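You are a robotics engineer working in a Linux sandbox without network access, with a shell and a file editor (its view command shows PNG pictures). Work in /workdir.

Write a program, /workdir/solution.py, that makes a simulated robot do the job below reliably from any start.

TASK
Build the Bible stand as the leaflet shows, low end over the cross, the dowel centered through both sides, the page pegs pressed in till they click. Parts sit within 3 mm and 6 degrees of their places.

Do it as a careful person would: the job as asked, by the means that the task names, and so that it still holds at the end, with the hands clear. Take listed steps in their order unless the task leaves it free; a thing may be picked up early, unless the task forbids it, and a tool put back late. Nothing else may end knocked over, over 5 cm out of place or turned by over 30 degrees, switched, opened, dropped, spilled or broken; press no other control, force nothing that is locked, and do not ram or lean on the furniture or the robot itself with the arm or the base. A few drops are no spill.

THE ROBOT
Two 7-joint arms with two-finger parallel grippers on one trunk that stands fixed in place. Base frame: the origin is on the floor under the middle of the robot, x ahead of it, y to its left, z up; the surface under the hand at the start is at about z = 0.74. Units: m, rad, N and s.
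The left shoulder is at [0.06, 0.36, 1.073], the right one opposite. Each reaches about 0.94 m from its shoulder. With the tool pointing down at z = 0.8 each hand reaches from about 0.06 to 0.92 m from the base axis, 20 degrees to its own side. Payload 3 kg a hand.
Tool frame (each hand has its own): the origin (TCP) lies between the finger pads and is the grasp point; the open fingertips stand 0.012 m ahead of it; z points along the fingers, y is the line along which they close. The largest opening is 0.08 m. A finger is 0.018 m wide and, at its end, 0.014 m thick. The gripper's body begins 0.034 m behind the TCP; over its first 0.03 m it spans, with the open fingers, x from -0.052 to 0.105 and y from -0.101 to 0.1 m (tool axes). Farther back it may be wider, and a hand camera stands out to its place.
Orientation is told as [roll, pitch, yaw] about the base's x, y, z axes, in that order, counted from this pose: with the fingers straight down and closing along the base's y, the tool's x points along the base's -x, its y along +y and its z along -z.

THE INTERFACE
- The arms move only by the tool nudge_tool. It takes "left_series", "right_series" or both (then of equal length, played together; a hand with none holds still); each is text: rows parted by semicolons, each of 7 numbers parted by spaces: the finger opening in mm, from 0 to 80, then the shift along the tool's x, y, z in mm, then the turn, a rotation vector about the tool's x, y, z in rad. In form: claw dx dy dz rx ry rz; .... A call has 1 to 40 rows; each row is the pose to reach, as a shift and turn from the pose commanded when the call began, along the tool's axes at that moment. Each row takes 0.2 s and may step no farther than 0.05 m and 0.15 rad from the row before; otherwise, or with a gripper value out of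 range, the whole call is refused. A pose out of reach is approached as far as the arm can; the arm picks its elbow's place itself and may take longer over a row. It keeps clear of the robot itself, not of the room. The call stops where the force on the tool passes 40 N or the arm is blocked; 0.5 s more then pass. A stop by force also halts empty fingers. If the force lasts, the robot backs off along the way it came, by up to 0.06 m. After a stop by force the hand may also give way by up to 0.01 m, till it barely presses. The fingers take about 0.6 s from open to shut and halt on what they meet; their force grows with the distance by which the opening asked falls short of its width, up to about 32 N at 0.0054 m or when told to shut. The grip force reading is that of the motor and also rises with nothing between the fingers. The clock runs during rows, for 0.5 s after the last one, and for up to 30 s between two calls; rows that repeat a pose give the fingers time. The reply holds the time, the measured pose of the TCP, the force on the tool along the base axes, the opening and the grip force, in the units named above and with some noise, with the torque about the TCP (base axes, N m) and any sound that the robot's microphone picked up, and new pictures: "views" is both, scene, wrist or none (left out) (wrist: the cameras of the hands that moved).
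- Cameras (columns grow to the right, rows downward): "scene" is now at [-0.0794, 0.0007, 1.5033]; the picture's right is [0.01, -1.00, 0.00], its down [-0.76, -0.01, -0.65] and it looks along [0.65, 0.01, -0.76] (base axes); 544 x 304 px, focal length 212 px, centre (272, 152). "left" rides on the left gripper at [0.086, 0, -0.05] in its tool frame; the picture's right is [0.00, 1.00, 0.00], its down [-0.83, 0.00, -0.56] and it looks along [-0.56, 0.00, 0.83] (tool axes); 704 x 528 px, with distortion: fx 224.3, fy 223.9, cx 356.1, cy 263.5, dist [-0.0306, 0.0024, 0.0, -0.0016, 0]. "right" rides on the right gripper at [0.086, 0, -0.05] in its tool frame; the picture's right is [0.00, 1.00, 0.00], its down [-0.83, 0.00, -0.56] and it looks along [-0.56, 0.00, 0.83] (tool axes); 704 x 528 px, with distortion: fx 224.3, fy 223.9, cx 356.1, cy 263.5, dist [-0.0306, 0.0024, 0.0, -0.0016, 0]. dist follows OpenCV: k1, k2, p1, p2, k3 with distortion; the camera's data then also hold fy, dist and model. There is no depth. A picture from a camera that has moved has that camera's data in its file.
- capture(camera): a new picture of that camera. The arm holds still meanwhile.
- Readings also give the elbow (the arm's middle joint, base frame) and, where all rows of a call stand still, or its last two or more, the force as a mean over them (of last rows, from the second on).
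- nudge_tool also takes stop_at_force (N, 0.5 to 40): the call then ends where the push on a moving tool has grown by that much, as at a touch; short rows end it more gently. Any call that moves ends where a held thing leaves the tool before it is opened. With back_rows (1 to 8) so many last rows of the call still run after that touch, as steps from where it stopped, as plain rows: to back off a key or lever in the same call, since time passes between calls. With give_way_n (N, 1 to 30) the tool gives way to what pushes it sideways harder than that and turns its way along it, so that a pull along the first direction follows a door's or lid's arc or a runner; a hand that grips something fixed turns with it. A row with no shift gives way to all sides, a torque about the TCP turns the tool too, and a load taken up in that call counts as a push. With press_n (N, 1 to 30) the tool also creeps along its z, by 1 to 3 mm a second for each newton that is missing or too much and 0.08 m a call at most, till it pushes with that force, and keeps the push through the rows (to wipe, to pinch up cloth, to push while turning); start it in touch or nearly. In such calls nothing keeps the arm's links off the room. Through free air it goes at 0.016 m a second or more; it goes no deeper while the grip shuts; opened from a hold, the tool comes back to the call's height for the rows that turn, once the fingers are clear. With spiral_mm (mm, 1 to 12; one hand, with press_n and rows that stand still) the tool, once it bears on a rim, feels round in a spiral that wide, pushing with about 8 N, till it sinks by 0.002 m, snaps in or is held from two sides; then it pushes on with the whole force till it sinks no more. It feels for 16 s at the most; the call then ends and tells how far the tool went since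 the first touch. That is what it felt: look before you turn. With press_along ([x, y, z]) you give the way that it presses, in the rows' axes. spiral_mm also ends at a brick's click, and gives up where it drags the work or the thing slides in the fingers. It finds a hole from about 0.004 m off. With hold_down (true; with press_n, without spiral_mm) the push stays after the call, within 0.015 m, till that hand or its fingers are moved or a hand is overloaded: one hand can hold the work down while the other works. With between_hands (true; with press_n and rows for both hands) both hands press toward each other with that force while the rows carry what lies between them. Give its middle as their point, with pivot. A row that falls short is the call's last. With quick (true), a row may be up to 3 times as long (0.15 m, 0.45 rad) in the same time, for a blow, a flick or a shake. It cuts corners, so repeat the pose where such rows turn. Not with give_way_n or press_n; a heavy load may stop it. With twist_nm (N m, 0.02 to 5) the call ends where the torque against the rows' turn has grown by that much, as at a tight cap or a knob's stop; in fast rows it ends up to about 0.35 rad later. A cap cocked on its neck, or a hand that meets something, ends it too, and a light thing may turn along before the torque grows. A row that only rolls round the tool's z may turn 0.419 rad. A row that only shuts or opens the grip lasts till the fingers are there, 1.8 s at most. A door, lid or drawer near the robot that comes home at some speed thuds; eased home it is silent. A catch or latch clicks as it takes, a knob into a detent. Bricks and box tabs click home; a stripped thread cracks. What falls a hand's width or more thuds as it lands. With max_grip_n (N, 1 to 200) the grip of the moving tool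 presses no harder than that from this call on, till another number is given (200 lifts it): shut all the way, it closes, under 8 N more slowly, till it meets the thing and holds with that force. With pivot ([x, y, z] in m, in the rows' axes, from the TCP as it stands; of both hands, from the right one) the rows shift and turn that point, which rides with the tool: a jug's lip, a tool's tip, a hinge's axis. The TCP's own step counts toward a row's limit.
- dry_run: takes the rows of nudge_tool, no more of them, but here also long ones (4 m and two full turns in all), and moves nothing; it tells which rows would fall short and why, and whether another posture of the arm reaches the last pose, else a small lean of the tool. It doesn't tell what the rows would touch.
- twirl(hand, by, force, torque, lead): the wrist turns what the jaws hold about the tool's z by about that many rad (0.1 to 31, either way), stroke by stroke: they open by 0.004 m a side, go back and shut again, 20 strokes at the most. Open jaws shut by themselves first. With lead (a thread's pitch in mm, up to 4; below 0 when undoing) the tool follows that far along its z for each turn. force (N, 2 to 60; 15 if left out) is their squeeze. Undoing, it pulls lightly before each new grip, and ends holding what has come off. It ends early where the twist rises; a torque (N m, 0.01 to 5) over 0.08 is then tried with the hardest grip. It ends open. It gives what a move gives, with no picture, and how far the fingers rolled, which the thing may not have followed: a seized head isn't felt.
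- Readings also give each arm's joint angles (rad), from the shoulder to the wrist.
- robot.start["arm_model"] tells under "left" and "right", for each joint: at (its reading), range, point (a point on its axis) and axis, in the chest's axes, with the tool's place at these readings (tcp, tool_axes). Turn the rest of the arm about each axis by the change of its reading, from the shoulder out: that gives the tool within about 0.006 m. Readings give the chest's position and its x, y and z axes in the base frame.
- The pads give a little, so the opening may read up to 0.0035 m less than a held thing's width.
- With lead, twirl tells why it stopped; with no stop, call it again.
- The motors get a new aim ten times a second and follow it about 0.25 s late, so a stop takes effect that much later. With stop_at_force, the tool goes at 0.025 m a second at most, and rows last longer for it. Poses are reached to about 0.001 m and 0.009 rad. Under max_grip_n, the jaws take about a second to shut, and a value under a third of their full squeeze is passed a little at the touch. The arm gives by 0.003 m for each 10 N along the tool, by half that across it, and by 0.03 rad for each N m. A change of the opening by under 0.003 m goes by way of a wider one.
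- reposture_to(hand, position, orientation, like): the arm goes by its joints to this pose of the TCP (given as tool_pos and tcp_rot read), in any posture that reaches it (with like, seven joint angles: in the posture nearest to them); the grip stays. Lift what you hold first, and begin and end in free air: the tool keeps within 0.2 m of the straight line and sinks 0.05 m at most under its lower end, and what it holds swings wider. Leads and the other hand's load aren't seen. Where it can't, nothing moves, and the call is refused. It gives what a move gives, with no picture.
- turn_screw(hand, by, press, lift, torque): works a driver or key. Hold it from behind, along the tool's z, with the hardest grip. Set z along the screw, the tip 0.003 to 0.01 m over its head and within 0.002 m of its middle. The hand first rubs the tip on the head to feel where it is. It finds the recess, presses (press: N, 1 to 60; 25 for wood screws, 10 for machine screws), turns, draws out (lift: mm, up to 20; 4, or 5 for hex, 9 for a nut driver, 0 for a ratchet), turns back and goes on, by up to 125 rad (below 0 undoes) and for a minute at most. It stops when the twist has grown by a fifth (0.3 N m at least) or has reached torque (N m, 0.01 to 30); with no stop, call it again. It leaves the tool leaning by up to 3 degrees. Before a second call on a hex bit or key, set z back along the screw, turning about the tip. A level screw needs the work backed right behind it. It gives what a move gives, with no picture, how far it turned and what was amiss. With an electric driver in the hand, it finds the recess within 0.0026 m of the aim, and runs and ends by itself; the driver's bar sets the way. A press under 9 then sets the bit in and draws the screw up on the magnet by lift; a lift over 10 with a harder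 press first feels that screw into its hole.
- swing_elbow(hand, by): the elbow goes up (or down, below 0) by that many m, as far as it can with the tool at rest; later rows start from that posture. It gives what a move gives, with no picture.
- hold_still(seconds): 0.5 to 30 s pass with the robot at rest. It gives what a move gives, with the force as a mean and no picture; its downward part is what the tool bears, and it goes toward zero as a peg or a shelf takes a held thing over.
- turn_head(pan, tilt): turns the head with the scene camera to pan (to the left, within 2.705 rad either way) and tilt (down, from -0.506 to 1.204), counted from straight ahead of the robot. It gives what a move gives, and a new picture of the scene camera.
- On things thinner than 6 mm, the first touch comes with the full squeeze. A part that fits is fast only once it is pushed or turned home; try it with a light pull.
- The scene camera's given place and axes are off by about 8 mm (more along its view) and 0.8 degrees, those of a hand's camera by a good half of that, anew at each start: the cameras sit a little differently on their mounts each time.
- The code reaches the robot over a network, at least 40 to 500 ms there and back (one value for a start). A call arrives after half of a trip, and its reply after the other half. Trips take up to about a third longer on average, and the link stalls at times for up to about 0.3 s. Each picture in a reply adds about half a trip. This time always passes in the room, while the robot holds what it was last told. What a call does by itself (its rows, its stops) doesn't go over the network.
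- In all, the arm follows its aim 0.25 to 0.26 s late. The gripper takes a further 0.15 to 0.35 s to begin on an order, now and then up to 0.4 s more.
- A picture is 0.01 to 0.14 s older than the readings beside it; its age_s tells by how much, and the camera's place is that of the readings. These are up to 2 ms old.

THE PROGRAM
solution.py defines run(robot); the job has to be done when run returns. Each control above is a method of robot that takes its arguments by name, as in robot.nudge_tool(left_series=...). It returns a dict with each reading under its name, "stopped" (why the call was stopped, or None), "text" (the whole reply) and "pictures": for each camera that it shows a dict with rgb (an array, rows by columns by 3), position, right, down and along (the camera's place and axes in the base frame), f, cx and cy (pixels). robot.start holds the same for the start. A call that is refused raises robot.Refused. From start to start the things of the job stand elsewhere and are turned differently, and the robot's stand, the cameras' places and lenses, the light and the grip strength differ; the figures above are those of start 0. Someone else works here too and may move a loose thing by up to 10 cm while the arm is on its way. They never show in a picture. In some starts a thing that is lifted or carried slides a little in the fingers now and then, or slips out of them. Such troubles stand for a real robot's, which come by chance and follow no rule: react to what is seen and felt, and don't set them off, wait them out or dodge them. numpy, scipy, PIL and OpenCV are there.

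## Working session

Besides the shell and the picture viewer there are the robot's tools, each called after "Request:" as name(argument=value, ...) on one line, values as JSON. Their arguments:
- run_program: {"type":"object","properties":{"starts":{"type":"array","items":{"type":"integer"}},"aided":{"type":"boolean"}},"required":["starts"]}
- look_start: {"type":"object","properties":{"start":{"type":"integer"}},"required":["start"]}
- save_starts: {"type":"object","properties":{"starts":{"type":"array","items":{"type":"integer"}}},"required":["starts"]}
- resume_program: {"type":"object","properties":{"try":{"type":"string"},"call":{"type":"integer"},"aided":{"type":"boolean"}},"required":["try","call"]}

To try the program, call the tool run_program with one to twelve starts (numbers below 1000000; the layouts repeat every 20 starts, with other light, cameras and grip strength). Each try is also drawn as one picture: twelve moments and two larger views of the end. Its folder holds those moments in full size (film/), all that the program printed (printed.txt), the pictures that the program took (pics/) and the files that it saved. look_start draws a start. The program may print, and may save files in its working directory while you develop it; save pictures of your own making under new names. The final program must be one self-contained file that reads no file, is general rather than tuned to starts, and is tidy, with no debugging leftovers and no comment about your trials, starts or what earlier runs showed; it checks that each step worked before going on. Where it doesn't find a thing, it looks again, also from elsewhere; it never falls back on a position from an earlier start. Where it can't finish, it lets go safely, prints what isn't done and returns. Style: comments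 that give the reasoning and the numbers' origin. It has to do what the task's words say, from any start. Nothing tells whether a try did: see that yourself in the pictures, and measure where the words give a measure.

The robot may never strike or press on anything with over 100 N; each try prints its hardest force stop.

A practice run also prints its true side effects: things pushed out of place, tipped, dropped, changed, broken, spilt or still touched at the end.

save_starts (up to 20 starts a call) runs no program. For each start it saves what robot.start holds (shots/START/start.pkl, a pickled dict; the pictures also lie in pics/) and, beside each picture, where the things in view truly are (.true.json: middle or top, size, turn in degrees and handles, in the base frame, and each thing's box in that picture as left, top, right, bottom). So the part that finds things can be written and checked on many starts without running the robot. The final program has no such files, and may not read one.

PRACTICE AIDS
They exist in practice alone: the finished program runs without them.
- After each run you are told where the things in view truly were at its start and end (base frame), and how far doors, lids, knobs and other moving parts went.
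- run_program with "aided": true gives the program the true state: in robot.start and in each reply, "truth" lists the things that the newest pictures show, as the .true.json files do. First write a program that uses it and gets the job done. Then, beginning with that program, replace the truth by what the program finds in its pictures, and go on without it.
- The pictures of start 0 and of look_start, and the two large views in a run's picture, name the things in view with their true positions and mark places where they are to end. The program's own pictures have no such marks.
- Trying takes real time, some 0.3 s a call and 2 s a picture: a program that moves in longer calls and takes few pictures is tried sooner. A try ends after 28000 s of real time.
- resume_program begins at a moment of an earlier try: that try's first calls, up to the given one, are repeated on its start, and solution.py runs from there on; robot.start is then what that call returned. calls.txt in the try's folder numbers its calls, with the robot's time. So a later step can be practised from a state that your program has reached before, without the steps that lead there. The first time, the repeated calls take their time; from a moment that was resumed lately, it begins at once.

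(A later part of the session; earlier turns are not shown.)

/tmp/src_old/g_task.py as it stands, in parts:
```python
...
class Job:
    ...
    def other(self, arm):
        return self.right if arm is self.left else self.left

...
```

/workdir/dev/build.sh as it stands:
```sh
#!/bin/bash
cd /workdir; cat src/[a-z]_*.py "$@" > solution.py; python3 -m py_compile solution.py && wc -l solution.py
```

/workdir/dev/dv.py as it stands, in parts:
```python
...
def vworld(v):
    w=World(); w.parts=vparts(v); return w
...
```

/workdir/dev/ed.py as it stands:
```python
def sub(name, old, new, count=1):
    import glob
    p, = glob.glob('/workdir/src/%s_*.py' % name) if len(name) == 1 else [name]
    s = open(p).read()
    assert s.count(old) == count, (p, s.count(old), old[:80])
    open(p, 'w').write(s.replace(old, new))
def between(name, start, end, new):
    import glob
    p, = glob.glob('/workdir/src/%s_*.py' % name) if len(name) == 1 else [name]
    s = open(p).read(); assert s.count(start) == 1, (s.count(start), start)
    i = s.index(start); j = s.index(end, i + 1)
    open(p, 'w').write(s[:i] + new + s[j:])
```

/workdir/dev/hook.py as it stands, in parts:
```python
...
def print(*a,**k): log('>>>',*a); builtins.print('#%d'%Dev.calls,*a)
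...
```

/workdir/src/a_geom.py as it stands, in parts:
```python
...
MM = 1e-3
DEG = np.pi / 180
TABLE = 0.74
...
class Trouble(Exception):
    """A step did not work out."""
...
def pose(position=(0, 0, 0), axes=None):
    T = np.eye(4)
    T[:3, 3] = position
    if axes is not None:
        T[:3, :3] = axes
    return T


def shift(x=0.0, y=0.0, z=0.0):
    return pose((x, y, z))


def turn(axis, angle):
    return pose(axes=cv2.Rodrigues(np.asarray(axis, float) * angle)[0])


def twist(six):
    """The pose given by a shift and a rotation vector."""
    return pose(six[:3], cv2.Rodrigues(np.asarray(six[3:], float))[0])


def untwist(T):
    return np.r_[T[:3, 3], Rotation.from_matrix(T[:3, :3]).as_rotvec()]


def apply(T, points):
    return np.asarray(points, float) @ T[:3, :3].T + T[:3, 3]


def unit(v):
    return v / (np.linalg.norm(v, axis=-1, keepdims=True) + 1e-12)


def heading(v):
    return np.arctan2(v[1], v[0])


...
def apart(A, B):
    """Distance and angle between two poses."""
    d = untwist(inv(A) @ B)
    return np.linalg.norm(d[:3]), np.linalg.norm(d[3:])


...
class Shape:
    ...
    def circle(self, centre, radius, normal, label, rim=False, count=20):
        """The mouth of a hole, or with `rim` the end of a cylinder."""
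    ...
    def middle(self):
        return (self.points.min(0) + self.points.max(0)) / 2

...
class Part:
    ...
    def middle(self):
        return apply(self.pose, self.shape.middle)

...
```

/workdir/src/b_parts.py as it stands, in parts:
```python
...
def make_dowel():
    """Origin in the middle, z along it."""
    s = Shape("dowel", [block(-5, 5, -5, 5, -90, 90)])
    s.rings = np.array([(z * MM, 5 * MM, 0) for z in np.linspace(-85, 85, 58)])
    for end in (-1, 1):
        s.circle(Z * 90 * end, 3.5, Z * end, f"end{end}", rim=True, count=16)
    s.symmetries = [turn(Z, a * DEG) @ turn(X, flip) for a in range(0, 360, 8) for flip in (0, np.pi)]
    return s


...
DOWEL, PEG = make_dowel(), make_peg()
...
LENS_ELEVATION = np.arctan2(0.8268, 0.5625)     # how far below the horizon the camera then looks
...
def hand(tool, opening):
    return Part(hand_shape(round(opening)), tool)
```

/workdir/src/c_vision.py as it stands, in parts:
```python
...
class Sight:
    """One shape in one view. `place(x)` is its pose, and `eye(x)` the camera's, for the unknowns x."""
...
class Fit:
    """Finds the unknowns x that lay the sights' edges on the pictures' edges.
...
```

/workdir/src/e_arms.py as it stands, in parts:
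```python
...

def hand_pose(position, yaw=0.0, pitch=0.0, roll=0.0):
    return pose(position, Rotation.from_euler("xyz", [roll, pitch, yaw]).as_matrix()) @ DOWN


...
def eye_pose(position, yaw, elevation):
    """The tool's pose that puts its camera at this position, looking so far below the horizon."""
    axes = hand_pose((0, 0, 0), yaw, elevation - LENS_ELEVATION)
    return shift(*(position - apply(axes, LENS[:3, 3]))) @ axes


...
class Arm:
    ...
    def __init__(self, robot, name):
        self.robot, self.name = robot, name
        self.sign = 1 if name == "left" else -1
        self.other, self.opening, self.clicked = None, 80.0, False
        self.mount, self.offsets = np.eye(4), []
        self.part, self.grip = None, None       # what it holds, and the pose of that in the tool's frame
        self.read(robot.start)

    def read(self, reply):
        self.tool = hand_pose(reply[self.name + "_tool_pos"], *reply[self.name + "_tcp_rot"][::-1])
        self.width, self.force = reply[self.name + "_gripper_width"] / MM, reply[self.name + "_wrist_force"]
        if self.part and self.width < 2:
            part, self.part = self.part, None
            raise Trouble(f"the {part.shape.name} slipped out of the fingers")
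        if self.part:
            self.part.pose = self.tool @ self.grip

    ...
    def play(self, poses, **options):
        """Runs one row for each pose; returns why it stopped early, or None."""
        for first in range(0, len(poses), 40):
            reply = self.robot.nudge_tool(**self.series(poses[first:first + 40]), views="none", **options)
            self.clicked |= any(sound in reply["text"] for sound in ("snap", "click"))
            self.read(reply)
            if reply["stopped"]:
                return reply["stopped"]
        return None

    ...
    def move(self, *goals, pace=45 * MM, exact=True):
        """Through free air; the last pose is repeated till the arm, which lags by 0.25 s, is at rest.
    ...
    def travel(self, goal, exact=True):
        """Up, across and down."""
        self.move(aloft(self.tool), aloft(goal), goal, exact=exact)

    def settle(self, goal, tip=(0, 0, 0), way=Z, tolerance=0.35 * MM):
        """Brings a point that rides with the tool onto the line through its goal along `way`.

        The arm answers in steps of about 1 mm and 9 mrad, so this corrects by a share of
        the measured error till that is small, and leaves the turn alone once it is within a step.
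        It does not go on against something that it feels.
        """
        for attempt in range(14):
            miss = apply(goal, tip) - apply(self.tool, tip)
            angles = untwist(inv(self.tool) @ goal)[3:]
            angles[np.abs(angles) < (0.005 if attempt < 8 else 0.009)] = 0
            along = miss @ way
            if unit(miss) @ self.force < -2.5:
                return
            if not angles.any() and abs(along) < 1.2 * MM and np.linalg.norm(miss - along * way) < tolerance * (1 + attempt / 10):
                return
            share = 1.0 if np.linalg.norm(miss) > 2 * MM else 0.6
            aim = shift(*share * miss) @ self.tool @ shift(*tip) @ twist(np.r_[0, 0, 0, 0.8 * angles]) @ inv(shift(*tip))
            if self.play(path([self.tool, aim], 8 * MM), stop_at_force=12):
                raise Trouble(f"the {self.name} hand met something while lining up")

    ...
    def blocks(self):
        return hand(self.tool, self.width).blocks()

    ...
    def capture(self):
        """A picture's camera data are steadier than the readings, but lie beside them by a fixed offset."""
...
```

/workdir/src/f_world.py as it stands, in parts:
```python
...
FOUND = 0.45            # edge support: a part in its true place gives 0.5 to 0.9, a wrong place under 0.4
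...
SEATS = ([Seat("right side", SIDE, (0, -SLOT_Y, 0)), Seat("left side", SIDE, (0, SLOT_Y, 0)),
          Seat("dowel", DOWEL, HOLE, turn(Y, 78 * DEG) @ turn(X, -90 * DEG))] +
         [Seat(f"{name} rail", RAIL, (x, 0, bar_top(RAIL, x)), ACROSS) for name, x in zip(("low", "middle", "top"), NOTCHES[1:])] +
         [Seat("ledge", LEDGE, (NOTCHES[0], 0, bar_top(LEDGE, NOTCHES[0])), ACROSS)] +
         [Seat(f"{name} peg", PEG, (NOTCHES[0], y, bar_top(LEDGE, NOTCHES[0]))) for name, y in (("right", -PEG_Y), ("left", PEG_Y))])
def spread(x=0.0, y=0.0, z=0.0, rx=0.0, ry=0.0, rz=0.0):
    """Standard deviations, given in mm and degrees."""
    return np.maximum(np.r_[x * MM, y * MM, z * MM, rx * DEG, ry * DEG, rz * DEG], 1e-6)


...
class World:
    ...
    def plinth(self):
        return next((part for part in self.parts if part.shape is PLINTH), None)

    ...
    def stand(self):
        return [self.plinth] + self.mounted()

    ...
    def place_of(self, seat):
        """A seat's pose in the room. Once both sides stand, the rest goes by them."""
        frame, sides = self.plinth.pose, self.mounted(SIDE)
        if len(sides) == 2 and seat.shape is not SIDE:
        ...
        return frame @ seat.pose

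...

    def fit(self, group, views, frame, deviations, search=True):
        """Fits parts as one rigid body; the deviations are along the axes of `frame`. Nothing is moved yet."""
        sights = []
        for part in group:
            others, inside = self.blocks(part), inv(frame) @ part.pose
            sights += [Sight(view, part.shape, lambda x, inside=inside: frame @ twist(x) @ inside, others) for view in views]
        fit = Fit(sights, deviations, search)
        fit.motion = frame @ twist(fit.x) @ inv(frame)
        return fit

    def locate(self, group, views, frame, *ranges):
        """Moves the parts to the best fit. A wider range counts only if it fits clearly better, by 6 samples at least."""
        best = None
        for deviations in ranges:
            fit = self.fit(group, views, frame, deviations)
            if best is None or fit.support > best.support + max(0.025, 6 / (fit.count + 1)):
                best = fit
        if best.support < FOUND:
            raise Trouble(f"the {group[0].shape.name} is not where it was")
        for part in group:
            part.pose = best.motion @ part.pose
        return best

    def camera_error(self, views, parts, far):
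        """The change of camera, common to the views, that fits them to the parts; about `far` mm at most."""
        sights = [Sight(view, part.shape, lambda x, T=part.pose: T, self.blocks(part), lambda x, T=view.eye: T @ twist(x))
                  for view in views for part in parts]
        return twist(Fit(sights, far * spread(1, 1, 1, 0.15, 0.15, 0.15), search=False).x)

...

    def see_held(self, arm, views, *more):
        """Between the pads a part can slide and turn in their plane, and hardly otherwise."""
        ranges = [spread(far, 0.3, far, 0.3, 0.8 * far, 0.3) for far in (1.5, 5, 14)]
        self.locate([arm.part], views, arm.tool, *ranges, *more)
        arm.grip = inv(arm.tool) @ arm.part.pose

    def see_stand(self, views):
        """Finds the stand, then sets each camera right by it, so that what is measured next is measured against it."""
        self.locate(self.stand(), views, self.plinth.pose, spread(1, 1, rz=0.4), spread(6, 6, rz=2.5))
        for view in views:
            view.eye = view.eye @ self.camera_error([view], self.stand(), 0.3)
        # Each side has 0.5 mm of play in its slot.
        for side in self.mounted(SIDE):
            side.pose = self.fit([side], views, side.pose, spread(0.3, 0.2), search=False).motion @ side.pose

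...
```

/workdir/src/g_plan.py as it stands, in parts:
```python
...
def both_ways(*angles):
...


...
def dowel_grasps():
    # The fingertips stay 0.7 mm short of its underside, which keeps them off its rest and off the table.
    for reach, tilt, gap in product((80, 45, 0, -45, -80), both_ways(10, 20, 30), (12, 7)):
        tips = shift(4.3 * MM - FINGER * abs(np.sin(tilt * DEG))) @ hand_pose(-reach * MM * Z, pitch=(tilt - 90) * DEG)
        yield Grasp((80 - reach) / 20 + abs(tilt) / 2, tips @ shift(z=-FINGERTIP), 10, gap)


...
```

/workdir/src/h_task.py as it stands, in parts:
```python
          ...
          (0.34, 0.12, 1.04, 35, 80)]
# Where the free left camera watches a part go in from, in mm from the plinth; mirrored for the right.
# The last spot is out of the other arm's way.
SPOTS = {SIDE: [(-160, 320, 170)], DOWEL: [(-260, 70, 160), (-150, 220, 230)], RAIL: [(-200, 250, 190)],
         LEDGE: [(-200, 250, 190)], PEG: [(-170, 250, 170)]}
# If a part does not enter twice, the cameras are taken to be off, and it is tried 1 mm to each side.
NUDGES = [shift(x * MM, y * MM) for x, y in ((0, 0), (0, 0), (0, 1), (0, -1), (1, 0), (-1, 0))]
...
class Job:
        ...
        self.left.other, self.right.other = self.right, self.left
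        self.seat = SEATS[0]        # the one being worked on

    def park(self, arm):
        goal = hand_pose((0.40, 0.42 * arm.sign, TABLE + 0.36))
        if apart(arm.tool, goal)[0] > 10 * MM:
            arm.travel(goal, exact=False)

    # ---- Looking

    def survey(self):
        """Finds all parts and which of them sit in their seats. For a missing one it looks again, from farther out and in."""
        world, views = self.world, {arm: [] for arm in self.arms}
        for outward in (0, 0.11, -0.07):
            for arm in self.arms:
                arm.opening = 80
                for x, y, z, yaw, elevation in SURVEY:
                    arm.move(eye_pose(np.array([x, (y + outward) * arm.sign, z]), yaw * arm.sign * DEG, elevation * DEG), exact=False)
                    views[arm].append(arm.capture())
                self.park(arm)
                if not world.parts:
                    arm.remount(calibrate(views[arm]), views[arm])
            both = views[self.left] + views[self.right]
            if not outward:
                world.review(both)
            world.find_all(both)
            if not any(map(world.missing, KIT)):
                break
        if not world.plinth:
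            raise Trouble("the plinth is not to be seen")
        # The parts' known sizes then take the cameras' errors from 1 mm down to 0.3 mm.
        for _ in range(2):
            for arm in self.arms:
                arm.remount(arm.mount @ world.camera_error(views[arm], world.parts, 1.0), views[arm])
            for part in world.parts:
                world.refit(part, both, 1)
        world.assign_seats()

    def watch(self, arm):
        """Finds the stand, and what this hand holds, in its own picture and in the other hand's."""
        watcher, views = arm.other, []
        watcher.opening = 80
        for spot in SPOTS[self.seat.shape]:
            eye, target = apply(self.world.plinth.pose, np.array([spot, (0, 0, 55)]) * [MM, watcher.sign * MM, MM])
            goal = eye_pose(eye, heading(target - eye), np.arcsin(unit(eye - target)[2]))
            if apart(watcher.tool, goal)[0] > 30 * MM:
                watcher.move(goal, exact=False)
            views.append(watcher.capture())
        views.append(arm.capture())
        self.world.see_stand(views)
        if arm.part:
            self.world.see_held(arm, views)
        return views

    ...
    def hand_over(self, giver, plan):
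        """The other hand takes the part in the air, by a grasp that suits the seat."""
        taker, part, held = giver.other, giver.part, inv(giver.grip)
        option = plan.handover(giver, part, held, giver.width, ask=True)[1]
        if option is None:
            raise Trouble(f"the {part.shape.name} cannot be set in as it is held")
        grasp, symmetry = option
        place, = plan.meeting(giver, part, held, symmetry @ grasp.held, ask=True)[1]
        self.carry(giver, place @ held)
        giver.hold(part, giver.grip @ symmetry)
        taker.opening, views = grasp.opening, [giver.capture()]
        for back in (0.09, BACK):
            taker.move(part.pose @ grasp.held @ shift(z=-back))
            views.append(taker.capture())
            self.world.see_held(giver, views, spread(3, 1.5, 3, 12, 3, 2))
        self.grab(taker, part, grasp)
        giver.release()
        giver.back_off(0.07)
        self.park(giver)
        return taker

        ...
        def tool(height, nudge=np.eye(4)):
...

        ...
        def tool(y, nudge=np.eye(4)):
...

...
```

```bash
cd /workdir/dev; cat > p1.py <<'EOF'
from ed import *
# ---- arms
sub('e','''        self.other, self.opening, self.clicked = None, 80.0, False
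''','''        self.other, self.opening, self.clicked = None, 80.0, False
        self.hindered = 0                       # how often the other arm was in its way
''')
sub('e','''        self.width, self.force = reply[self.name + "_gripper_width"] / MM, reply[self.name + "_wrist_force"]
''','''        self.width, self.force = reply[self.name + "_gripper_width"] / MM, reply[self.name + "_wrist_force"]
        self.joints, self.elbow = np.array(reply[self.name + "_joint angles"]), reply[self.name + "_elbow"]
''')
sub('e','''            self.read(reply)
            if reply["stopped"]:''','''            self.hindered += "other arm" in reply["text"]
            self.read(reply)
            self.other.read(reply)
            if reply["stopped"]:''')
sub('e','''    def settle(self''','''    def raise_elbow(self):
        """Left to itself, the elbow may drift over to the other arm; straight up it is 0.3 m or more from the middle."""
        if self.sign * self.elbow[1] < 0.2 or self.elbow[2] < 1.25:
            self.read(self.robot.swing_elbow(hand=self.name, by=0.3))

    def park(self):
        """To the side, and into one and the same posture, so that no twist of the joints is carried from step to step."""
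        goal = hand_pose((0.40, 0.42 * self.sign, TABLE + 0.36))
        for _ in range(3):
            if apart(self.tool, goal)[0] > 10 * MM:
                self.travel(goal, exact=False)
                self.raise_elbow()
        if np.abs(self.joints - PARKED).max() > 0.3:
            self.read(self.robot.reposture_to(hand=self.name, position=goal[:3, 3].tolist(), orientation=[0, 0, 0], like=PARKED))
        self.hindered = 0

    def settle(self''')
sub('e','''def hand_pose(''','''PARKED = [-0.17, -0.66, 0, 2.61, 0, 1.19, -0.17]     # from the arm's model: elbow straight up, wrist unwound


def hand_pose(''')
between('h','    def park(self, arm):','    # ---- Looking','')
s=open('/workdir/src/h_task.py').read().replace('self.park(arm)','arm.park()').replace('self.park(giver)','giver.park()'); open('/workdir/src/h_task.py','w').write(s)
# ---- watching
between('h','# Where the free left camera watches','# If a part does not enter','''# Where the free left camera watches a part go in from, in mm from the plinth; mirrored for the right.
BESIDE, IN_FRONT = (-165, 250, 190), (-250, 60, 175)
''')
between('h','    def watch(self, arm):','        views.append(arm.capture())','''    def lookout(self, watcher, spot):
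        """The tool's pose for a look at the stand. Leaning back by over 22 degrees, the wrist would come straight and flip."""
        eye, target = apply(self.world.plinth.pose, np.array([spot, (0, 0, 55)]) * [MM, watcher.sign * MM, MM])
        # Nearer to its shoulder, the elbow would reach its stop; lower, its own hand would hide the other.
        eye = np.maximum(eye, [min(0.36, 0.2 + 0.7 * abs(eye[1])), -1, watcher.other.tool[2, 3] + 0.05])
        return eye_pose(eye, heading(target - eye), LENS_ELEVATION - 22 * DEG)

    def watch(self, arm):
        """Finds the stand, and what this hand holds, in its own picture and in the other hand's."""
        watcher, views = arm.other, []
        watcher.opening = 80
        # The watcher stays where it leaves this hand 45 mm of room all the way down.
        for outward in range(50 * min(arm.hindered, 3), 200, 20):
            stay = self.lookout(watcher, BESIDE + outward * Y)
            if all(hand(stay, 80).gap(hand(shift(z=z) @ arm.tool, 20)) > 45 * MM for z in (0, -0.06)):
                break
        for goal in [self.lookout(watcher, IN_FRONT)] * (self.seat.shape is DOWEL) + [stay]:
            if apart(watcher.tool, goal)[0] > 45 * MM:
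                watcher.move(goal, exact=False)
                watcher.raise_elbow()
            views.append(watcher.capture())
''')
# ---- held parts
between('f','    def locate(self','    def camera_error','''    def locate(self, group, views, frame, *ranges, starts=(np.eye(4),), least=FOUND):
        """Moves the parts to the best fit. A later range or start counts only if it fits clearly better, by 6 samples at least."""
        best = None
        for start, deviations in [(starts[0], each) for each in ranges] + [(each, ranges[-1]) for each in starts[1:]]:
            fit = self.fit(group, views, frame, deviations, start)
            if best is None or fit.support > best.support + max(0.025, 6 / (fit.count + 1)):
                best = fit
        if best.support < least:
            raise Trouble(f"the {group[0].shape.name} is not where it was")
        for part in group:
            part.pose = best.motion @ part.pose

''')
sub('f','''    def fit(self, group, views, frame, deviations, search=True):
        """Fits parts as one rigid body; the deviations are along the axes of `frame`. Nothing is moved yet."""
        sights = []
        for part in group:
            others, inside = self.blocks(part), inv(frame) @ part.pose
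            sights += [Sight(view, part.shape, lambda x, inside=inside: frame @ twist(x) @ inside, others) for view in views]
        fit = Fit(sights, deviations, search)
        fit.motion = frame @ twist(fit.x) @ inv(frame)
''','''    def fit(self, group, views, frame, deviations, start=np.eye(4), search=True):
        """Fits parts as one rigid body; `start` and the deviations are along the axes of `frame`. Nothing is moved yet."""
        sights = []
        for part in group:
            others, inside = self.blocks(part), start @ inv(frame) @ part.pose
            sights += [Sight(view, part.shape, lambda x, inside=inside: frame @ twist(x) @ inside, others) for view in views]
        fit = Fit(sights, deviations, search)
        fit.motion = frame @ twist(fit.x) @ start @ inv(frame)
''')
between('f','    def see_held','    def see_stand','''    def see_held(self, arm, views, *more):
        """Between the pads a part can slide and turn in their plane, and hardly otherwise; mostly it slides down.

        The fingers hide its clearest edges, and their width tells that it is there, so less support will do.
        """
        ranges = [*more] + [spread(far, 0.3, far, 0.3, far, 0.3) for far in (1.5, 5)]
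        down = unit(-arm.tool[2, :3] * [1, 0, 1])
        starts = [shift(*far * MM * down) for far in (0, 10, 20)] + [turn(Y, angle * DEG) for angle in (-12, 12)]
        self.locate([arm.part], views, arm.tool, *ranges, starts=starts, least=0.8 * FOUND)
        arm.grip = inv(arm.tool) @ arm.part.pose

''')
# ---- the dowel's tip
sub('b','''        s.circle(Z * 90 * end, 3.5, Z * end, f"end{end}", rim=True, count=16)
''','''        s.circle(Z * 90 * end, 3.5, Z * end, f"end{end}", rim=True, count=16)
        s.circle(Z * 88.5 * end, 5, Z * end, f"bevel{end}", rim=True, count=40)
''')
sub('g','''    for reach, tilt, gap in product((80, 45, 0, -45, -80), both_ways(10, 20, 30), (12, 7)):''',
'''    # Leaning back by 6 degrees, the hand's camera sees the far tip past the hand's body.
    for reach, tilt, gap in product((80, 45, 0, -45, -80), (-6, -16, -26, 4, 14, 24), (12, 7)):''')
sub('g','abs(tilt) / 2, tips','abs(tilt + 6) / 2, tips')
EOF
python3 p1.py && cd .. && dev/build.sh; cd dev; cat > t27.py <<'EOF'
from dv import *
import time
class A: pass
def held(run,ids,hand_):
    V=views(run,ids); w=vworld(V[-1]); a=A(); a.part=[p for p in w.parts if p.held][0]; a.tool=V[-1].d['tools'][hand_]; p0=a.part.pose.copy()
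    w.see_stand(V); sups=[]; old=w.fit
    def f(*a_,**k): r=old(*a_,**k); sups.append('%.2f/%d'%(r.support,r.count)); return r
    w.fit=f; t=time.time()
    try: w.see_held(a,V)
    except Trouble as e: print(e)
    d=untwist(inv(a.tool)@a.part.pose@inv(p0)@a.tool)
    print(ids,sups,d[:3]*1e3,np.degrees(d[3:]),'%.1fs'%(time.time()-t)); return V,w,a
held('/workdir/runs/019_start12',[25,26],'right')
held('/workdir/runs/019_start9',[116,117],'left'); held('/workdir/runs/019_start9',[136,137],'left')
for i in range(33,60,3):
    V,w,a=held('/workdir/runs/019_start10',[i,i+1,i+2],'right'); print('   tip',apply(inv(w.place_of(SEATS[2]))@a.part.pose,.09*Z)*1e3)
EOF
python3 t27.py
```

```text
1712 solution.py
[25, 26] ['0.23/427', '0.23/429', '0.43/444', '0.66/449', '0.26/440', '0.25/327'] [14.57  0.04 16.26] [ 0.57 -0.09 -0.01] 0.4s
[116, 117] ['0.45/48', '0.52/64', '0.40/42', '0.39/40', '0.42/48', '0.50/48'] [ 0.86 -0.07 -0.98] [ 0.06  1.36 -0.  ] 0.1s
[136, 137] ['0.46/49', '0.54/47', '0.54/31', '0.37/48', '0.49/49', '0.54/45'] [ 0.01  0.05 -0.27] [ 0.03  0.89 -0.  ] 0.2s
[33, 34, 35] ['0.74/260', '0.75/260', '0.75/260', '0.68/265', '0.75/260', '0.75/260'] [-1.67 -0.23  1.34] [ 0.03 -1.99 -0.08] 0.3s
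   tip [ -4.41   1.25 -83.34]
[36, 37, 38] ['0.70/235', '0.72/250', '0.70/234', '0.70/235', '0.70/235', '0.70/235'] [-0.04 -0.03  0.08] [ 0.01 -1.08 -0.23] 0.3s
   tip [ -3.58   2.17 -67.08]
[39, 40, 41] ['0.70/227', '0.69/229', '0.69/228', '0.69/228', '0.69/228', '0.69/229'] [-0.47 -0.06  0.41] [ 0.   -0.65  0.06] 0.3s
   tip [ -0.82  -0.45 -66.87]
[42, 43, 44] ['0.71/232', '0.71/234', '0.71/232', '0.66/234', '0.71/233', '0.71/240'] [-0.83 -0.08  0.45] [ 0.01 -0.17 -0.05] 0.3s
   tip [ -0.79   1.87 -66.31]
[45, 46, 47] ['0.72/228', '0.73/229', '0.72/230', '0.72/230', '0.72/229', '0.73/228'] [-0.4  -0.11  0.46] [ 0.02 -0.61 -0.08] 0.3s
   tip [ -1.3   -0.25 -66.05]
[48, 49, 50] ['0.70/228', '0.70/229', '0.70/229', '0.70/229', '0.70/228', '0.69/239'] [-0.72  0.22 -0.  ] [-0.03 -0.27 -0.08] 0.3s
   tip [ -0.1   -0.15 -66.25]
[51, 52, 53] ['0.73/230', '0.72/231', '0.72/231', '0.65/233', '0.72/231', '0.72/236'] [-0.15 -0.27  0.55] [0.04 1.5  0.12] 0.3s
   tip [  3.6   -0.27 -66.6 ]
[54, 55, 56] ['0.80/239', '0.80/239', '0.80/238', '0.69/244', '0.79/238', '0.80/240'] [-0.26  0.12  0.2 ] [-0.02  0.21 -0.1 ] 0.3s
   tip [  0.6   -0.43 -66.55]
[57, 58, 59] ['0.77/228', '0.77/229', '0.78/228', '0.64/226', '0.75/224', '0.77/229'] [-0.51  0.1  -0.11] [-0.02 -0.23 -0.01] 0.3s
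   tip [ -0.57  -0.32 -61.18]
```

```bash
cd /workdir; ls; ls src dev; wc -l src/*; cat src/a_geom* src/b_parts*
```

```text
__pycache__
dev
pics
runs
shots
solution.py
src
start0
dev:
P0.pkl
a.png
b.png
build.sh
c.png
c0.npy
c0.pkl
dv.py
e1.py
e2.py
e3.py
e4.py
ed.py
hook.py
kin.py
lib0.py
m_left.png
m_right.png
p1.py
par.sh
show.py
sv.py
t1.py
t10.py
t11.py
t12.py
t13.py
t14.py
t15.py
t16.py
t17.py
t18.py
t19.py
t2.py
t20.py
t21.py
t22.py
t23.py
t24.py
t25.py
t26.py
t27.py
t3.py
t4.py
t5.py
t6.py
t7.py
t8.py
t9.py
tab.py
tr.sh
vis0.py
x1.py
x2.py
x3.py

src:
a_geom.py
b_parts.py
c_vision.py
d_volume.py
e_arms.py
f_world.py
g_plan.py
h_task.py
  254 src/a_geom.py
  128 src/b_parts.py
  200 src/c_vision.py
  151 src/d_volume.py
  197 src/e_arms.py
  252 src/f_world.py
  191 src/g_plan.py
  339 src/h_task.py
 1712 total
import heapq
from functools import cache, cached_property
from itertools import product

import cv2
import numpy as np
from numpy.linalg import inv
from scipy.optimize import least_squares
from scipy.spatial.transform import Rotation

MM = 1e-3
DEG = np.pi / 180
TABLE = 0.74
X, Y, Z = np.eye(3)


class Trouble(Exception):
    """A step did not work out."""


# --------------------------------------------------------------------------
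# Poses are 4 x 4 matrices.
# --------------------------------------------------------------------------

def pose(position=(0, 0, 0), axes=None):
    T = np.eye(4)
    T[:3, 3] = position
    if axes is not None:
        T[:3, :3] = axes
    return T


def shift(x=0.0, y=0.0, z=0.0):
    return pose((x, y, z))


def turn(axis, angle):
    return pose(axes=cv2.Rodrigues(np.asarray(axis, float) * angle)[0])


def twist(six):
    """The pose given by a shift and a rotation vector."""
    return pose(six[:3], cv2.Rodrigues(np.asarray(six[3:], float))[0])


def untwist(T):
    return np.r_[T[:3, 3], Rotation.from_matrix(T[:3, :3]).as_rotvec()]


def apply(T, points):
    return np.asarray(points, float) @ T[:3, :3].T + T[:3, 3]


def unit(v):
    return v / (np.linalg.norm(v, axis=-1, keepdims=True) + 1e-12)


def heading(v):
    return np.arctan2(v[1], v[0])


def wrap(angle):
    return (angle + np.pi) % (2 * np.pi) - np.pi


def apart(A, B):
    """Distance and angle between two poses."""
    d = untwist(inv(A) @ B)
    return np.linalg.norm(d[:3]), np.linalg.norm(d[3:])


def frame_of(position, z, x):
    """The pose with this z axis whose x axis comes nearest to `x`."""
    z = unit(z)
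    y = unit(np.cross(z, x))
    return pose(position, np.c_[np.cross(y, z), y, z])


# --------------------------------------------------------------------------
# Shapes: edges to look for, and convex blocks that hide things and may be hit.
# A block is six planes (outward normal, offset).
# --------------------------------------------------------------------------

def block(x0, x1, y0, y1, z0, z1, rise=0.0):
    """A box in mm; its top is z1 at x0 and climbs by `rise` per unit of x."""
    k = np.hypot(1, rise)
    planes = np.array([[-1, 0, 0, x0], [1, 0, 0, -x1], [0, -1, 0, y0], [0, 1, 0, -y1], [0, 0, -1, z0],
                       [-rise / k, 0, 1 / k, (rise * x0 - z1) / k]], float)
    return planes * [1, 1, 1, MM]


def placed(blocks, T):
    return np.asarray(blocks) @ inv(T)


def distances(points, blocks):
    """Lower bound of the distance of each point from the blocks; below zero inside one."""
    return (blocks[..., :3] @ points.T + blocks[..., 3:]).max(1).min(0, initial=1.0)


def clearance(points, blocks):
    return distances(points, blocks).min(initial=1.0)


def free_share(eye, points, blocks, slack=0.4 * MM):
    """How much of the way from the eye to each point is clear of the blocks (grazing by `slack` is free)."""
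    start = (blocks[..., :3] @ eye + blocks[..., 3] + slack)[..., None]
    rate = blocks[..., :3] @ (points - eye).T
    cut = -start / np.where(np.abs(rate) < 1e-12, 1e-12, rate)
    enter = np.where(rate < 0, cut, 0).max(1)
    leave = np.where(rate >= 0, cut, 1).min(1)
    return np.where(enter < leave, enter, 1).min(0, initial=1)


def hidden(eye, points, blocks, slack=0.4 * MM):
    return free_share(eye, points, blocks, slack) < 1


class Shape:
    """Edge samples of a part in its own frame. Sizes are given in mm."""

    def __init__(self, name, blocks, rounding=0.0):
        self.name, self.blocks, self.rounding = name, np.array(blocks), rounding * MM
        self.samples = np.zeros((0, 4, 3))      # point, tangent, the normals of its two faces
        self.labels = []
        self.rings = np.zeros((0, 3))           # turned parts: height, radius, slope of the outline
        self.symmetries = [np.eye(4)]           # the turns that leave it as it is

    def line(self, a, b, n1, n2, label, step=3.0):
        a, b = np.array(a, float), np.array(b, float)
        length = np.linalg.norm(b - a)
        if length < 4:
            return
        # 1.5 mm from the corners, where edges run together in the picture.
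        share = np.linspace(1.5, length - 1.5, max(3, round(length / step))) / length
        rows = [[(a + (b - a) * s) * MM, (b - a) / length, n1, n2] for s in share]
        self.samples = np.concatenate([self.samples, rows])
        self.labels += [label] * len(rows)

    def loop(self, corners, normal, label, step=3.0):
        """A mark or an opening on one face."""
        for i, a in enumerate(corners):
            self.line(a, corners[(i + 1) % len(corners)], normal, normal, f"{label}{i}", step)

    def circle(self, centre, radius, normal, label, rim=False, count=20):
        """The mouth of a hole, or with `rim` the end of a cylinder."""
        u = unit(np.cross(normal, [0.3, 0.5, 0.8]))
        v = np.cross(normal, u)
        for a in np.arange(count) * 2 * np.pi / count:
            out = u * np.cos(a) + v * np.sin(a)
            row = [(centre + radius * out) * MM, np.cross(normal, out), normal, out if rim else normal]
            self.samples = np.concatenate([self.samples, [row]])
            self.labels.append(label)

    def board(self, outline, thickness, step=3.0):
        """A board cut to an anticlockwise (x, z) outline, with y across it."""
        P = np.array([[x, 0, z] for x, z in outline], float)
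        normals = [np.cross(Y, unit(b - a)) for a, b in zip(P, np.roll(P, -1, 0))]
        h = Y * thickness / 2
        for i, (a, b) in enumerate(zip(P, np.roll(P, -1, 0))):
            self.line(a + h, b + h, normals[i], Y, f"e{i}", step)
            self.line(b - h, a - h, normals[i], -Y, f"e{i}", step)
            self.line(a - h, a + h, normals[i], normals[i - 1], f"c{i}", 1.5)

    @cached_property
    def points(self):
        """Points on the edges and round the rings."""
        around = np.arange(8) * np.pi / 4
        rings = [(r * np.cos(a), r * np.sin(a), z) for z, r, _ in self.rings for a in around]
        return np.r_[self.samples[:, 0], np.reshape(rings, (-1, 3))]

    @cached_property
    def middle(self):
        return (self.points.min(0) + self.points.max(0)) / 2

    @cached_property
    def probes(self):
        """Points spread evenly inside the shape, 3 to 8 mm outside it, and along its edges."""
        low, high = self.points.min(0) - 8 * MM, self.points.max(0) + 8 * MM
        points = low + (high - low) * (np.arange(4000)[:, None] * [0.8191725, 0.6710436, 0.5497005] % 1)
        gap = distances(points, self.blocks)
        return points[gap < -0.3 * MM][:90], points[gap > 3 * MM][:60], self.points[::1 + len(self.points) // 90]

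    @cached_property
    def levers(self):
        """About how far its ends lie from each of its axes."""
        variance = self.probes[0].var(0)
        return 1.7 * np.sqrt(variance.sum() - variance)

    @property
    def turned(self):
        return len(self.rings) > 0

    def edges(self, eye):
        """Points and tangents of the edges that face an eye (in the part's frame), and their labels."""
        point, tangent, n1, n2 = self.samples.transpose(1, 0, 2)
        look = unit(eye - point)
        facing = np.array([(look * n1).sum(1), (look * n2).sum(1)])
        # A rounded edge shows in its middle if both faces are seen, else where the line of sight touches it.
        middle, square = unit(n1 + n2), (n1 * n2).sum(1, keepdims=True)
        touch = unit(np.cross(tangent, look))
        touch *= np.sign((touch * middle).sum(1, keepdims=True))
        out = np.where(facing.min(0)[:, None] > 0.05, middle, touch)
        convex = (np.cross(n1, n2) * tangent).sum(1, keepdims=True) > 0.1
        point = point + convex * self.rounding * (out - (n1 + n2) / (1 + square))
        keep = facing.max(0) > 0.12
        point, tangent, labels = point[keep], tangent[keep], np.array(self.labels)[keep]
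        if not self.turned:
            keep = ~hidden(eye, point, self.blocks)
            return point[keep], tangent[keep], labels[keep]
        # The outline of a turned part is where the line of sight touches each ring.
        z, r, slope = self.rings.T
        cos = (r + slope * (eye[2] - z)) / max(np.hypot(eye[0], eye[1]), 1e-6)
        seen = np.abs(cos) < 0.95
        for side in (-1, 1):
            a = heading(eye) + side * np.arccos(cos[seen])
            out = np.c_[np.cos(a), np.sin(a), 0 * a]
            point = np.r_[point, out * r[seen, None] + Z * z[seen, None]]
            tangent = np.r_[tangent, unit(out * slope[seen, None] + Z)]
            labels = np.r_[labels, ["outline"] * seen.sum()]
        keep = ~hidden(eye, point, self.blocks, slack=1.5 * MM)
        return point[keep], tangent[keep], labels[keep]


class Part:
    """A shape in a pose; `seat` is set once it is mounted."""

    def __init__(self, shape, place):
        self.shape, self.pose, self.seat = shape, place, None

    def blocks(self):
        return placed(self.shape.blocks, self.pose)

    def points(self):
        return apply(self.pose, self.shape.points)

    def middle(self):
        return apply(self.pose, self.shape.middle)

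    def gap(self, other):
        """How near the two come to each other; below zero if they overlap."""
        T = inv(self.pose) @ other.pose
        return min(clearance(apply(T, other.shape.points), self.shape.blocks),
                   clearance(apply(inv(T), self.shape.points), other.shape.blocks))

    def twins(self):
        """The poses that mean the same. Of a turned part, the first has its x axis pointing down."""
        T = frame_of(self.pose[:3, 3], self.pose[:3, 2], 0.02 * X - Z) if self.shape.turned else self.pose
        return [T @ S for S in self.shape.symmetries]

    def twin(self, near):
        """The one of them that is turned most like another pose."""
        T = max(self.twins(), key=lambda T: (T * near)[:3, :3].sum())
        return frame_of(T[:3, 3], T[:3, 2], near[:3, 0]) if self.shape.turned else T


# --------------------------------------------------------------------------
# The kit, in mm, measured in close pictures.
# --------------------------------------------------------------------------

SLOT_Y = 65.0           # the sides stand this far from the middle of the plinth
TAB = 13.5              # the tab under a side
NOTCHES = (-58.0, -18.0, 20.0, 58.0)    # along a side: the ledge's, then the three rails'
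NOTCH_DEPTH = 18.0      # under the sloped edge
LAP = 14.0              # depth of the notches in a rail and in the ledge
HOLE = np.array([36.0, 0.0, 33.5])      # the dowel's hole in a side
PEG_Y = 40.0            # the holes in the ledge
PIN = 10.0


def slope_top(x):
    """Height of a side's sloped edge over its shoulders."""
    return 80.6 + 0.6 * x


def make_plinth():
    """Origin in the middle of the top, x away from the cross."""
    s = Shape("plinth", [block(-80, 80, -100, 100, -22, 0)], 2.0)
    s.board([(-80, -22), (80, -22), (80, 0), (-80, 0)], 200, step=4)
    for y in (-SLOT_Y, SLOT_Y):
        s.loop([(x, y + dy, -0.3) for x, dy in ((-45.6, -5), (45.6, -5), (45.6, 5), (-45.6, 5))], Z, f"slot{y:+.0f}_")
    half = [(-70.8, 2.6), (-47.5, 2.6), (-47.5, 11.7), (-42.3, 11.7), (-42.3, 2.6), (-33.5, 2.6)]
    s.loop([(x, y, 0.3) for x, y in half] + [(x, -y, 0.3) for x, y in half[::-1]], Z, "cross", step=1.5)
    return s


def make_side():
    """Origin between the shoulders, x toward the high end."""
    outline = [(-75, 0), (-45, 0), (-45, -TAB), (45, -TAB), (45, 0), (75, 0), (75, slope_top(75))]
    blocks, right = [block(-45, 45, -4.5, 4.5, -TAB, 1)], 75
    for x in NOTCHES[::-1]:
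        half = 6.35 if x == NOTCHES[0] else 4.85
        a, b, floor = x + half, x - half, slope_top(x) - NOTCH_DEPTH
        outline += [(a, slope_top(a)), (a, floor), (b, floor), (b, slope_top(b))]
        blocks += [block(a, right, -4.5, 4.5, 0, slope_top(a), 0.6), block(b - 1, a + 1, -4.5, 4.5, 0, floor)]
        right = b
    s = Shape("side", blocks + [block(-75, right, -4.5, 4.5, 0, slope_top(-75), 0.6)], 0.8)
    s.board(outline + [(-75, slope_top(-75))], 9)
    for side in (-1, 1):
        s.circle(HOLE + side * 4.5 * Y, 5.6, side * Y, "hole")
    return s


def make_bar(name, height, thickness):
    """A rail or the ledge. Origin in the middle of the top, x along it."""
    h, low, lap = thickness / 2, -height, LAP - height
    s = Shape(name, [block(-100, 100, -h, h, lap, 0)] +
              [block(a, b, -h, h, low, lap + 1) for a, b in ((-100, -70.2), (-59.8, 59.8), (70.2, 100))], 0.8)
    s.board([(-100, low), (-70.2, low), (-70.2, lap), (-59.8, lap), (-59.8, low), (59.8, low), (59.8, lap),
             (70.2, lap), (70.2, low), (100, low), (100, 0), (-100, 0)], thickness, step=4)
    s.height, s.thickness = height, thickness
    s.symmetries.append(turn(Z, np.pi))
    return s


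def make_ledge():
    s = make_bar("ledge", 54, 12)
    for x in (-PEG_Y, PEG_Y):
        s.circle(X * x, 3.3, Z, f"hole{x:+.0f}")
    return s


def make_dowel():
    """Origin in the middle, z along it."""
    s = Shape("dowel", [block(-5, 5, -5, 5, -90, 90)])
    s.rings = np.array([(z * MM, 5 * MM, 0) for z in np.linspace(-85, 85, 58)])
    for end in (-1, 1):
        s.circle(Z * 90 * end, 3.5, Z * end, f"end{end}", rim=True, count=16)
        s.circle(Z * 88.5 * end, 5, Z * end, f"bevel{end}", rim=True, count=40)
    s.symmetries = [turn(Z, a * DEG) @ turn(X, flip) for a in range(0, 360, 8) for flip in (0, np.pi)]
    return s


def make_peg():
    """Origin at the shoulder over the pin, z toward the knob."""
    s = Shape("peg", [block(-5.7, 5.7, -5.7, 5.7, 0, 25), block(-2.2, 2.2, -2.2, 2.2, -PIN, 1)])
    s.rings = np.array([(z * MM, 5.75 * MM, 0) for z in np.linspace(1.5, 15, 10)] +
                       [(z * MM, 2.25 * MM, 0) for z in np.linspace(-8, -1.5, 6)] +
                       [(z * MM, 5.75 * MM, 0) for z in (21.5, 22.5)])
    s.circle(Z * 0.0, 5.75, -Z, "shoulder", rim=True, count=16)
    s.circle(Z * -PIN, 1.6, -Z, "tip", rim=True, count=10)
    s.circle(Z * 24.3, 5.0, Z, "top", rim=True, count=16)
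    s.symmetries = [turn(Z, a * DEG) for a in range(0, 360, 15)]
    return s


PLINTH, SIDE, RAIL, LEDGE = make_plinth(), make_side(), make_bar("rail", 30, 9), make_ledge()
DOWEL, PEG = make_dowel(), make_peg()


# --------------------------------------------------------------------------
# The hand, in its tool frame: the given sizes, filled in from pictures of it.
# --------------------------------------------------------------------------

DOWN = pose(axes=np.diag([-1.0, 1.0, -1.0]))    # the tool at roll = pitch = yaw = 0
LENS = pose((0.086, 0, -0.05), [[0, -0.8268, -0.5625], [1, 0, 0], [0, -0.5625, 0.8268]])
LENS_ELEVATION = np.arctan2(0.8268, 0.5625)     # how far below the horizon the camera then looks
CAMERA_BOXES = [3, 4]
GROOVE = 4 * MM         # a shallow groove crosses the pads this far ahead of the TCP
FINGERTIP = 11.5 * MM   # ahead of the TCP
FINGER = 9 * MM         # half its width


@cache
def hand_shape(opening):
    """Boxes in mm: body, flange, rear box, camera, its stalk, wrist, then each finger in four steps."""
    boxes = [(-22, 22, -103, 103, -108, -34), (-31, 31, -35, 35, -110, -60), (-53, -25, -18, 18, -82, -42),
             (74, 112, -16, 16, -84, -47), (30, 85, -6, 6, -98, -72), (-46, 46, -92, 92, -150, -108),
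             (-48, 48, -48, 48, -260, -150)]
    h = opening / 2
    for x, inner, outer, z0, z1 in ((9, 0, 14.5, -7, 11.5), (10, 5, 20, -14, -7), (10.5, 9, 24, -19, -14),
                                    (11, 12, 26.5, -34, -19)):
        boxes += [(-x, x, h + inner, h + outer, z0, z1), (-x, x, -h - outer, -h - inner, z0, z1)]
    s = Shape("hand", [block(*box) for box in boxes])
    corners = np.array([[*product(box[:2], box[2:4], box[4:])] for box in boxes])
    s.points = MM * np.concatenate([np.linspace(box[i], box[i + k], 2 + int(np.abs(box[i + k] - box[i]).max() / 20))
                                    for box in corners for i in range(8) for k in (1, 2, 4) if not i & k])
    return s


def hand(tool, opening):
    return Part(hand_shape(round(opening)), tool)
```

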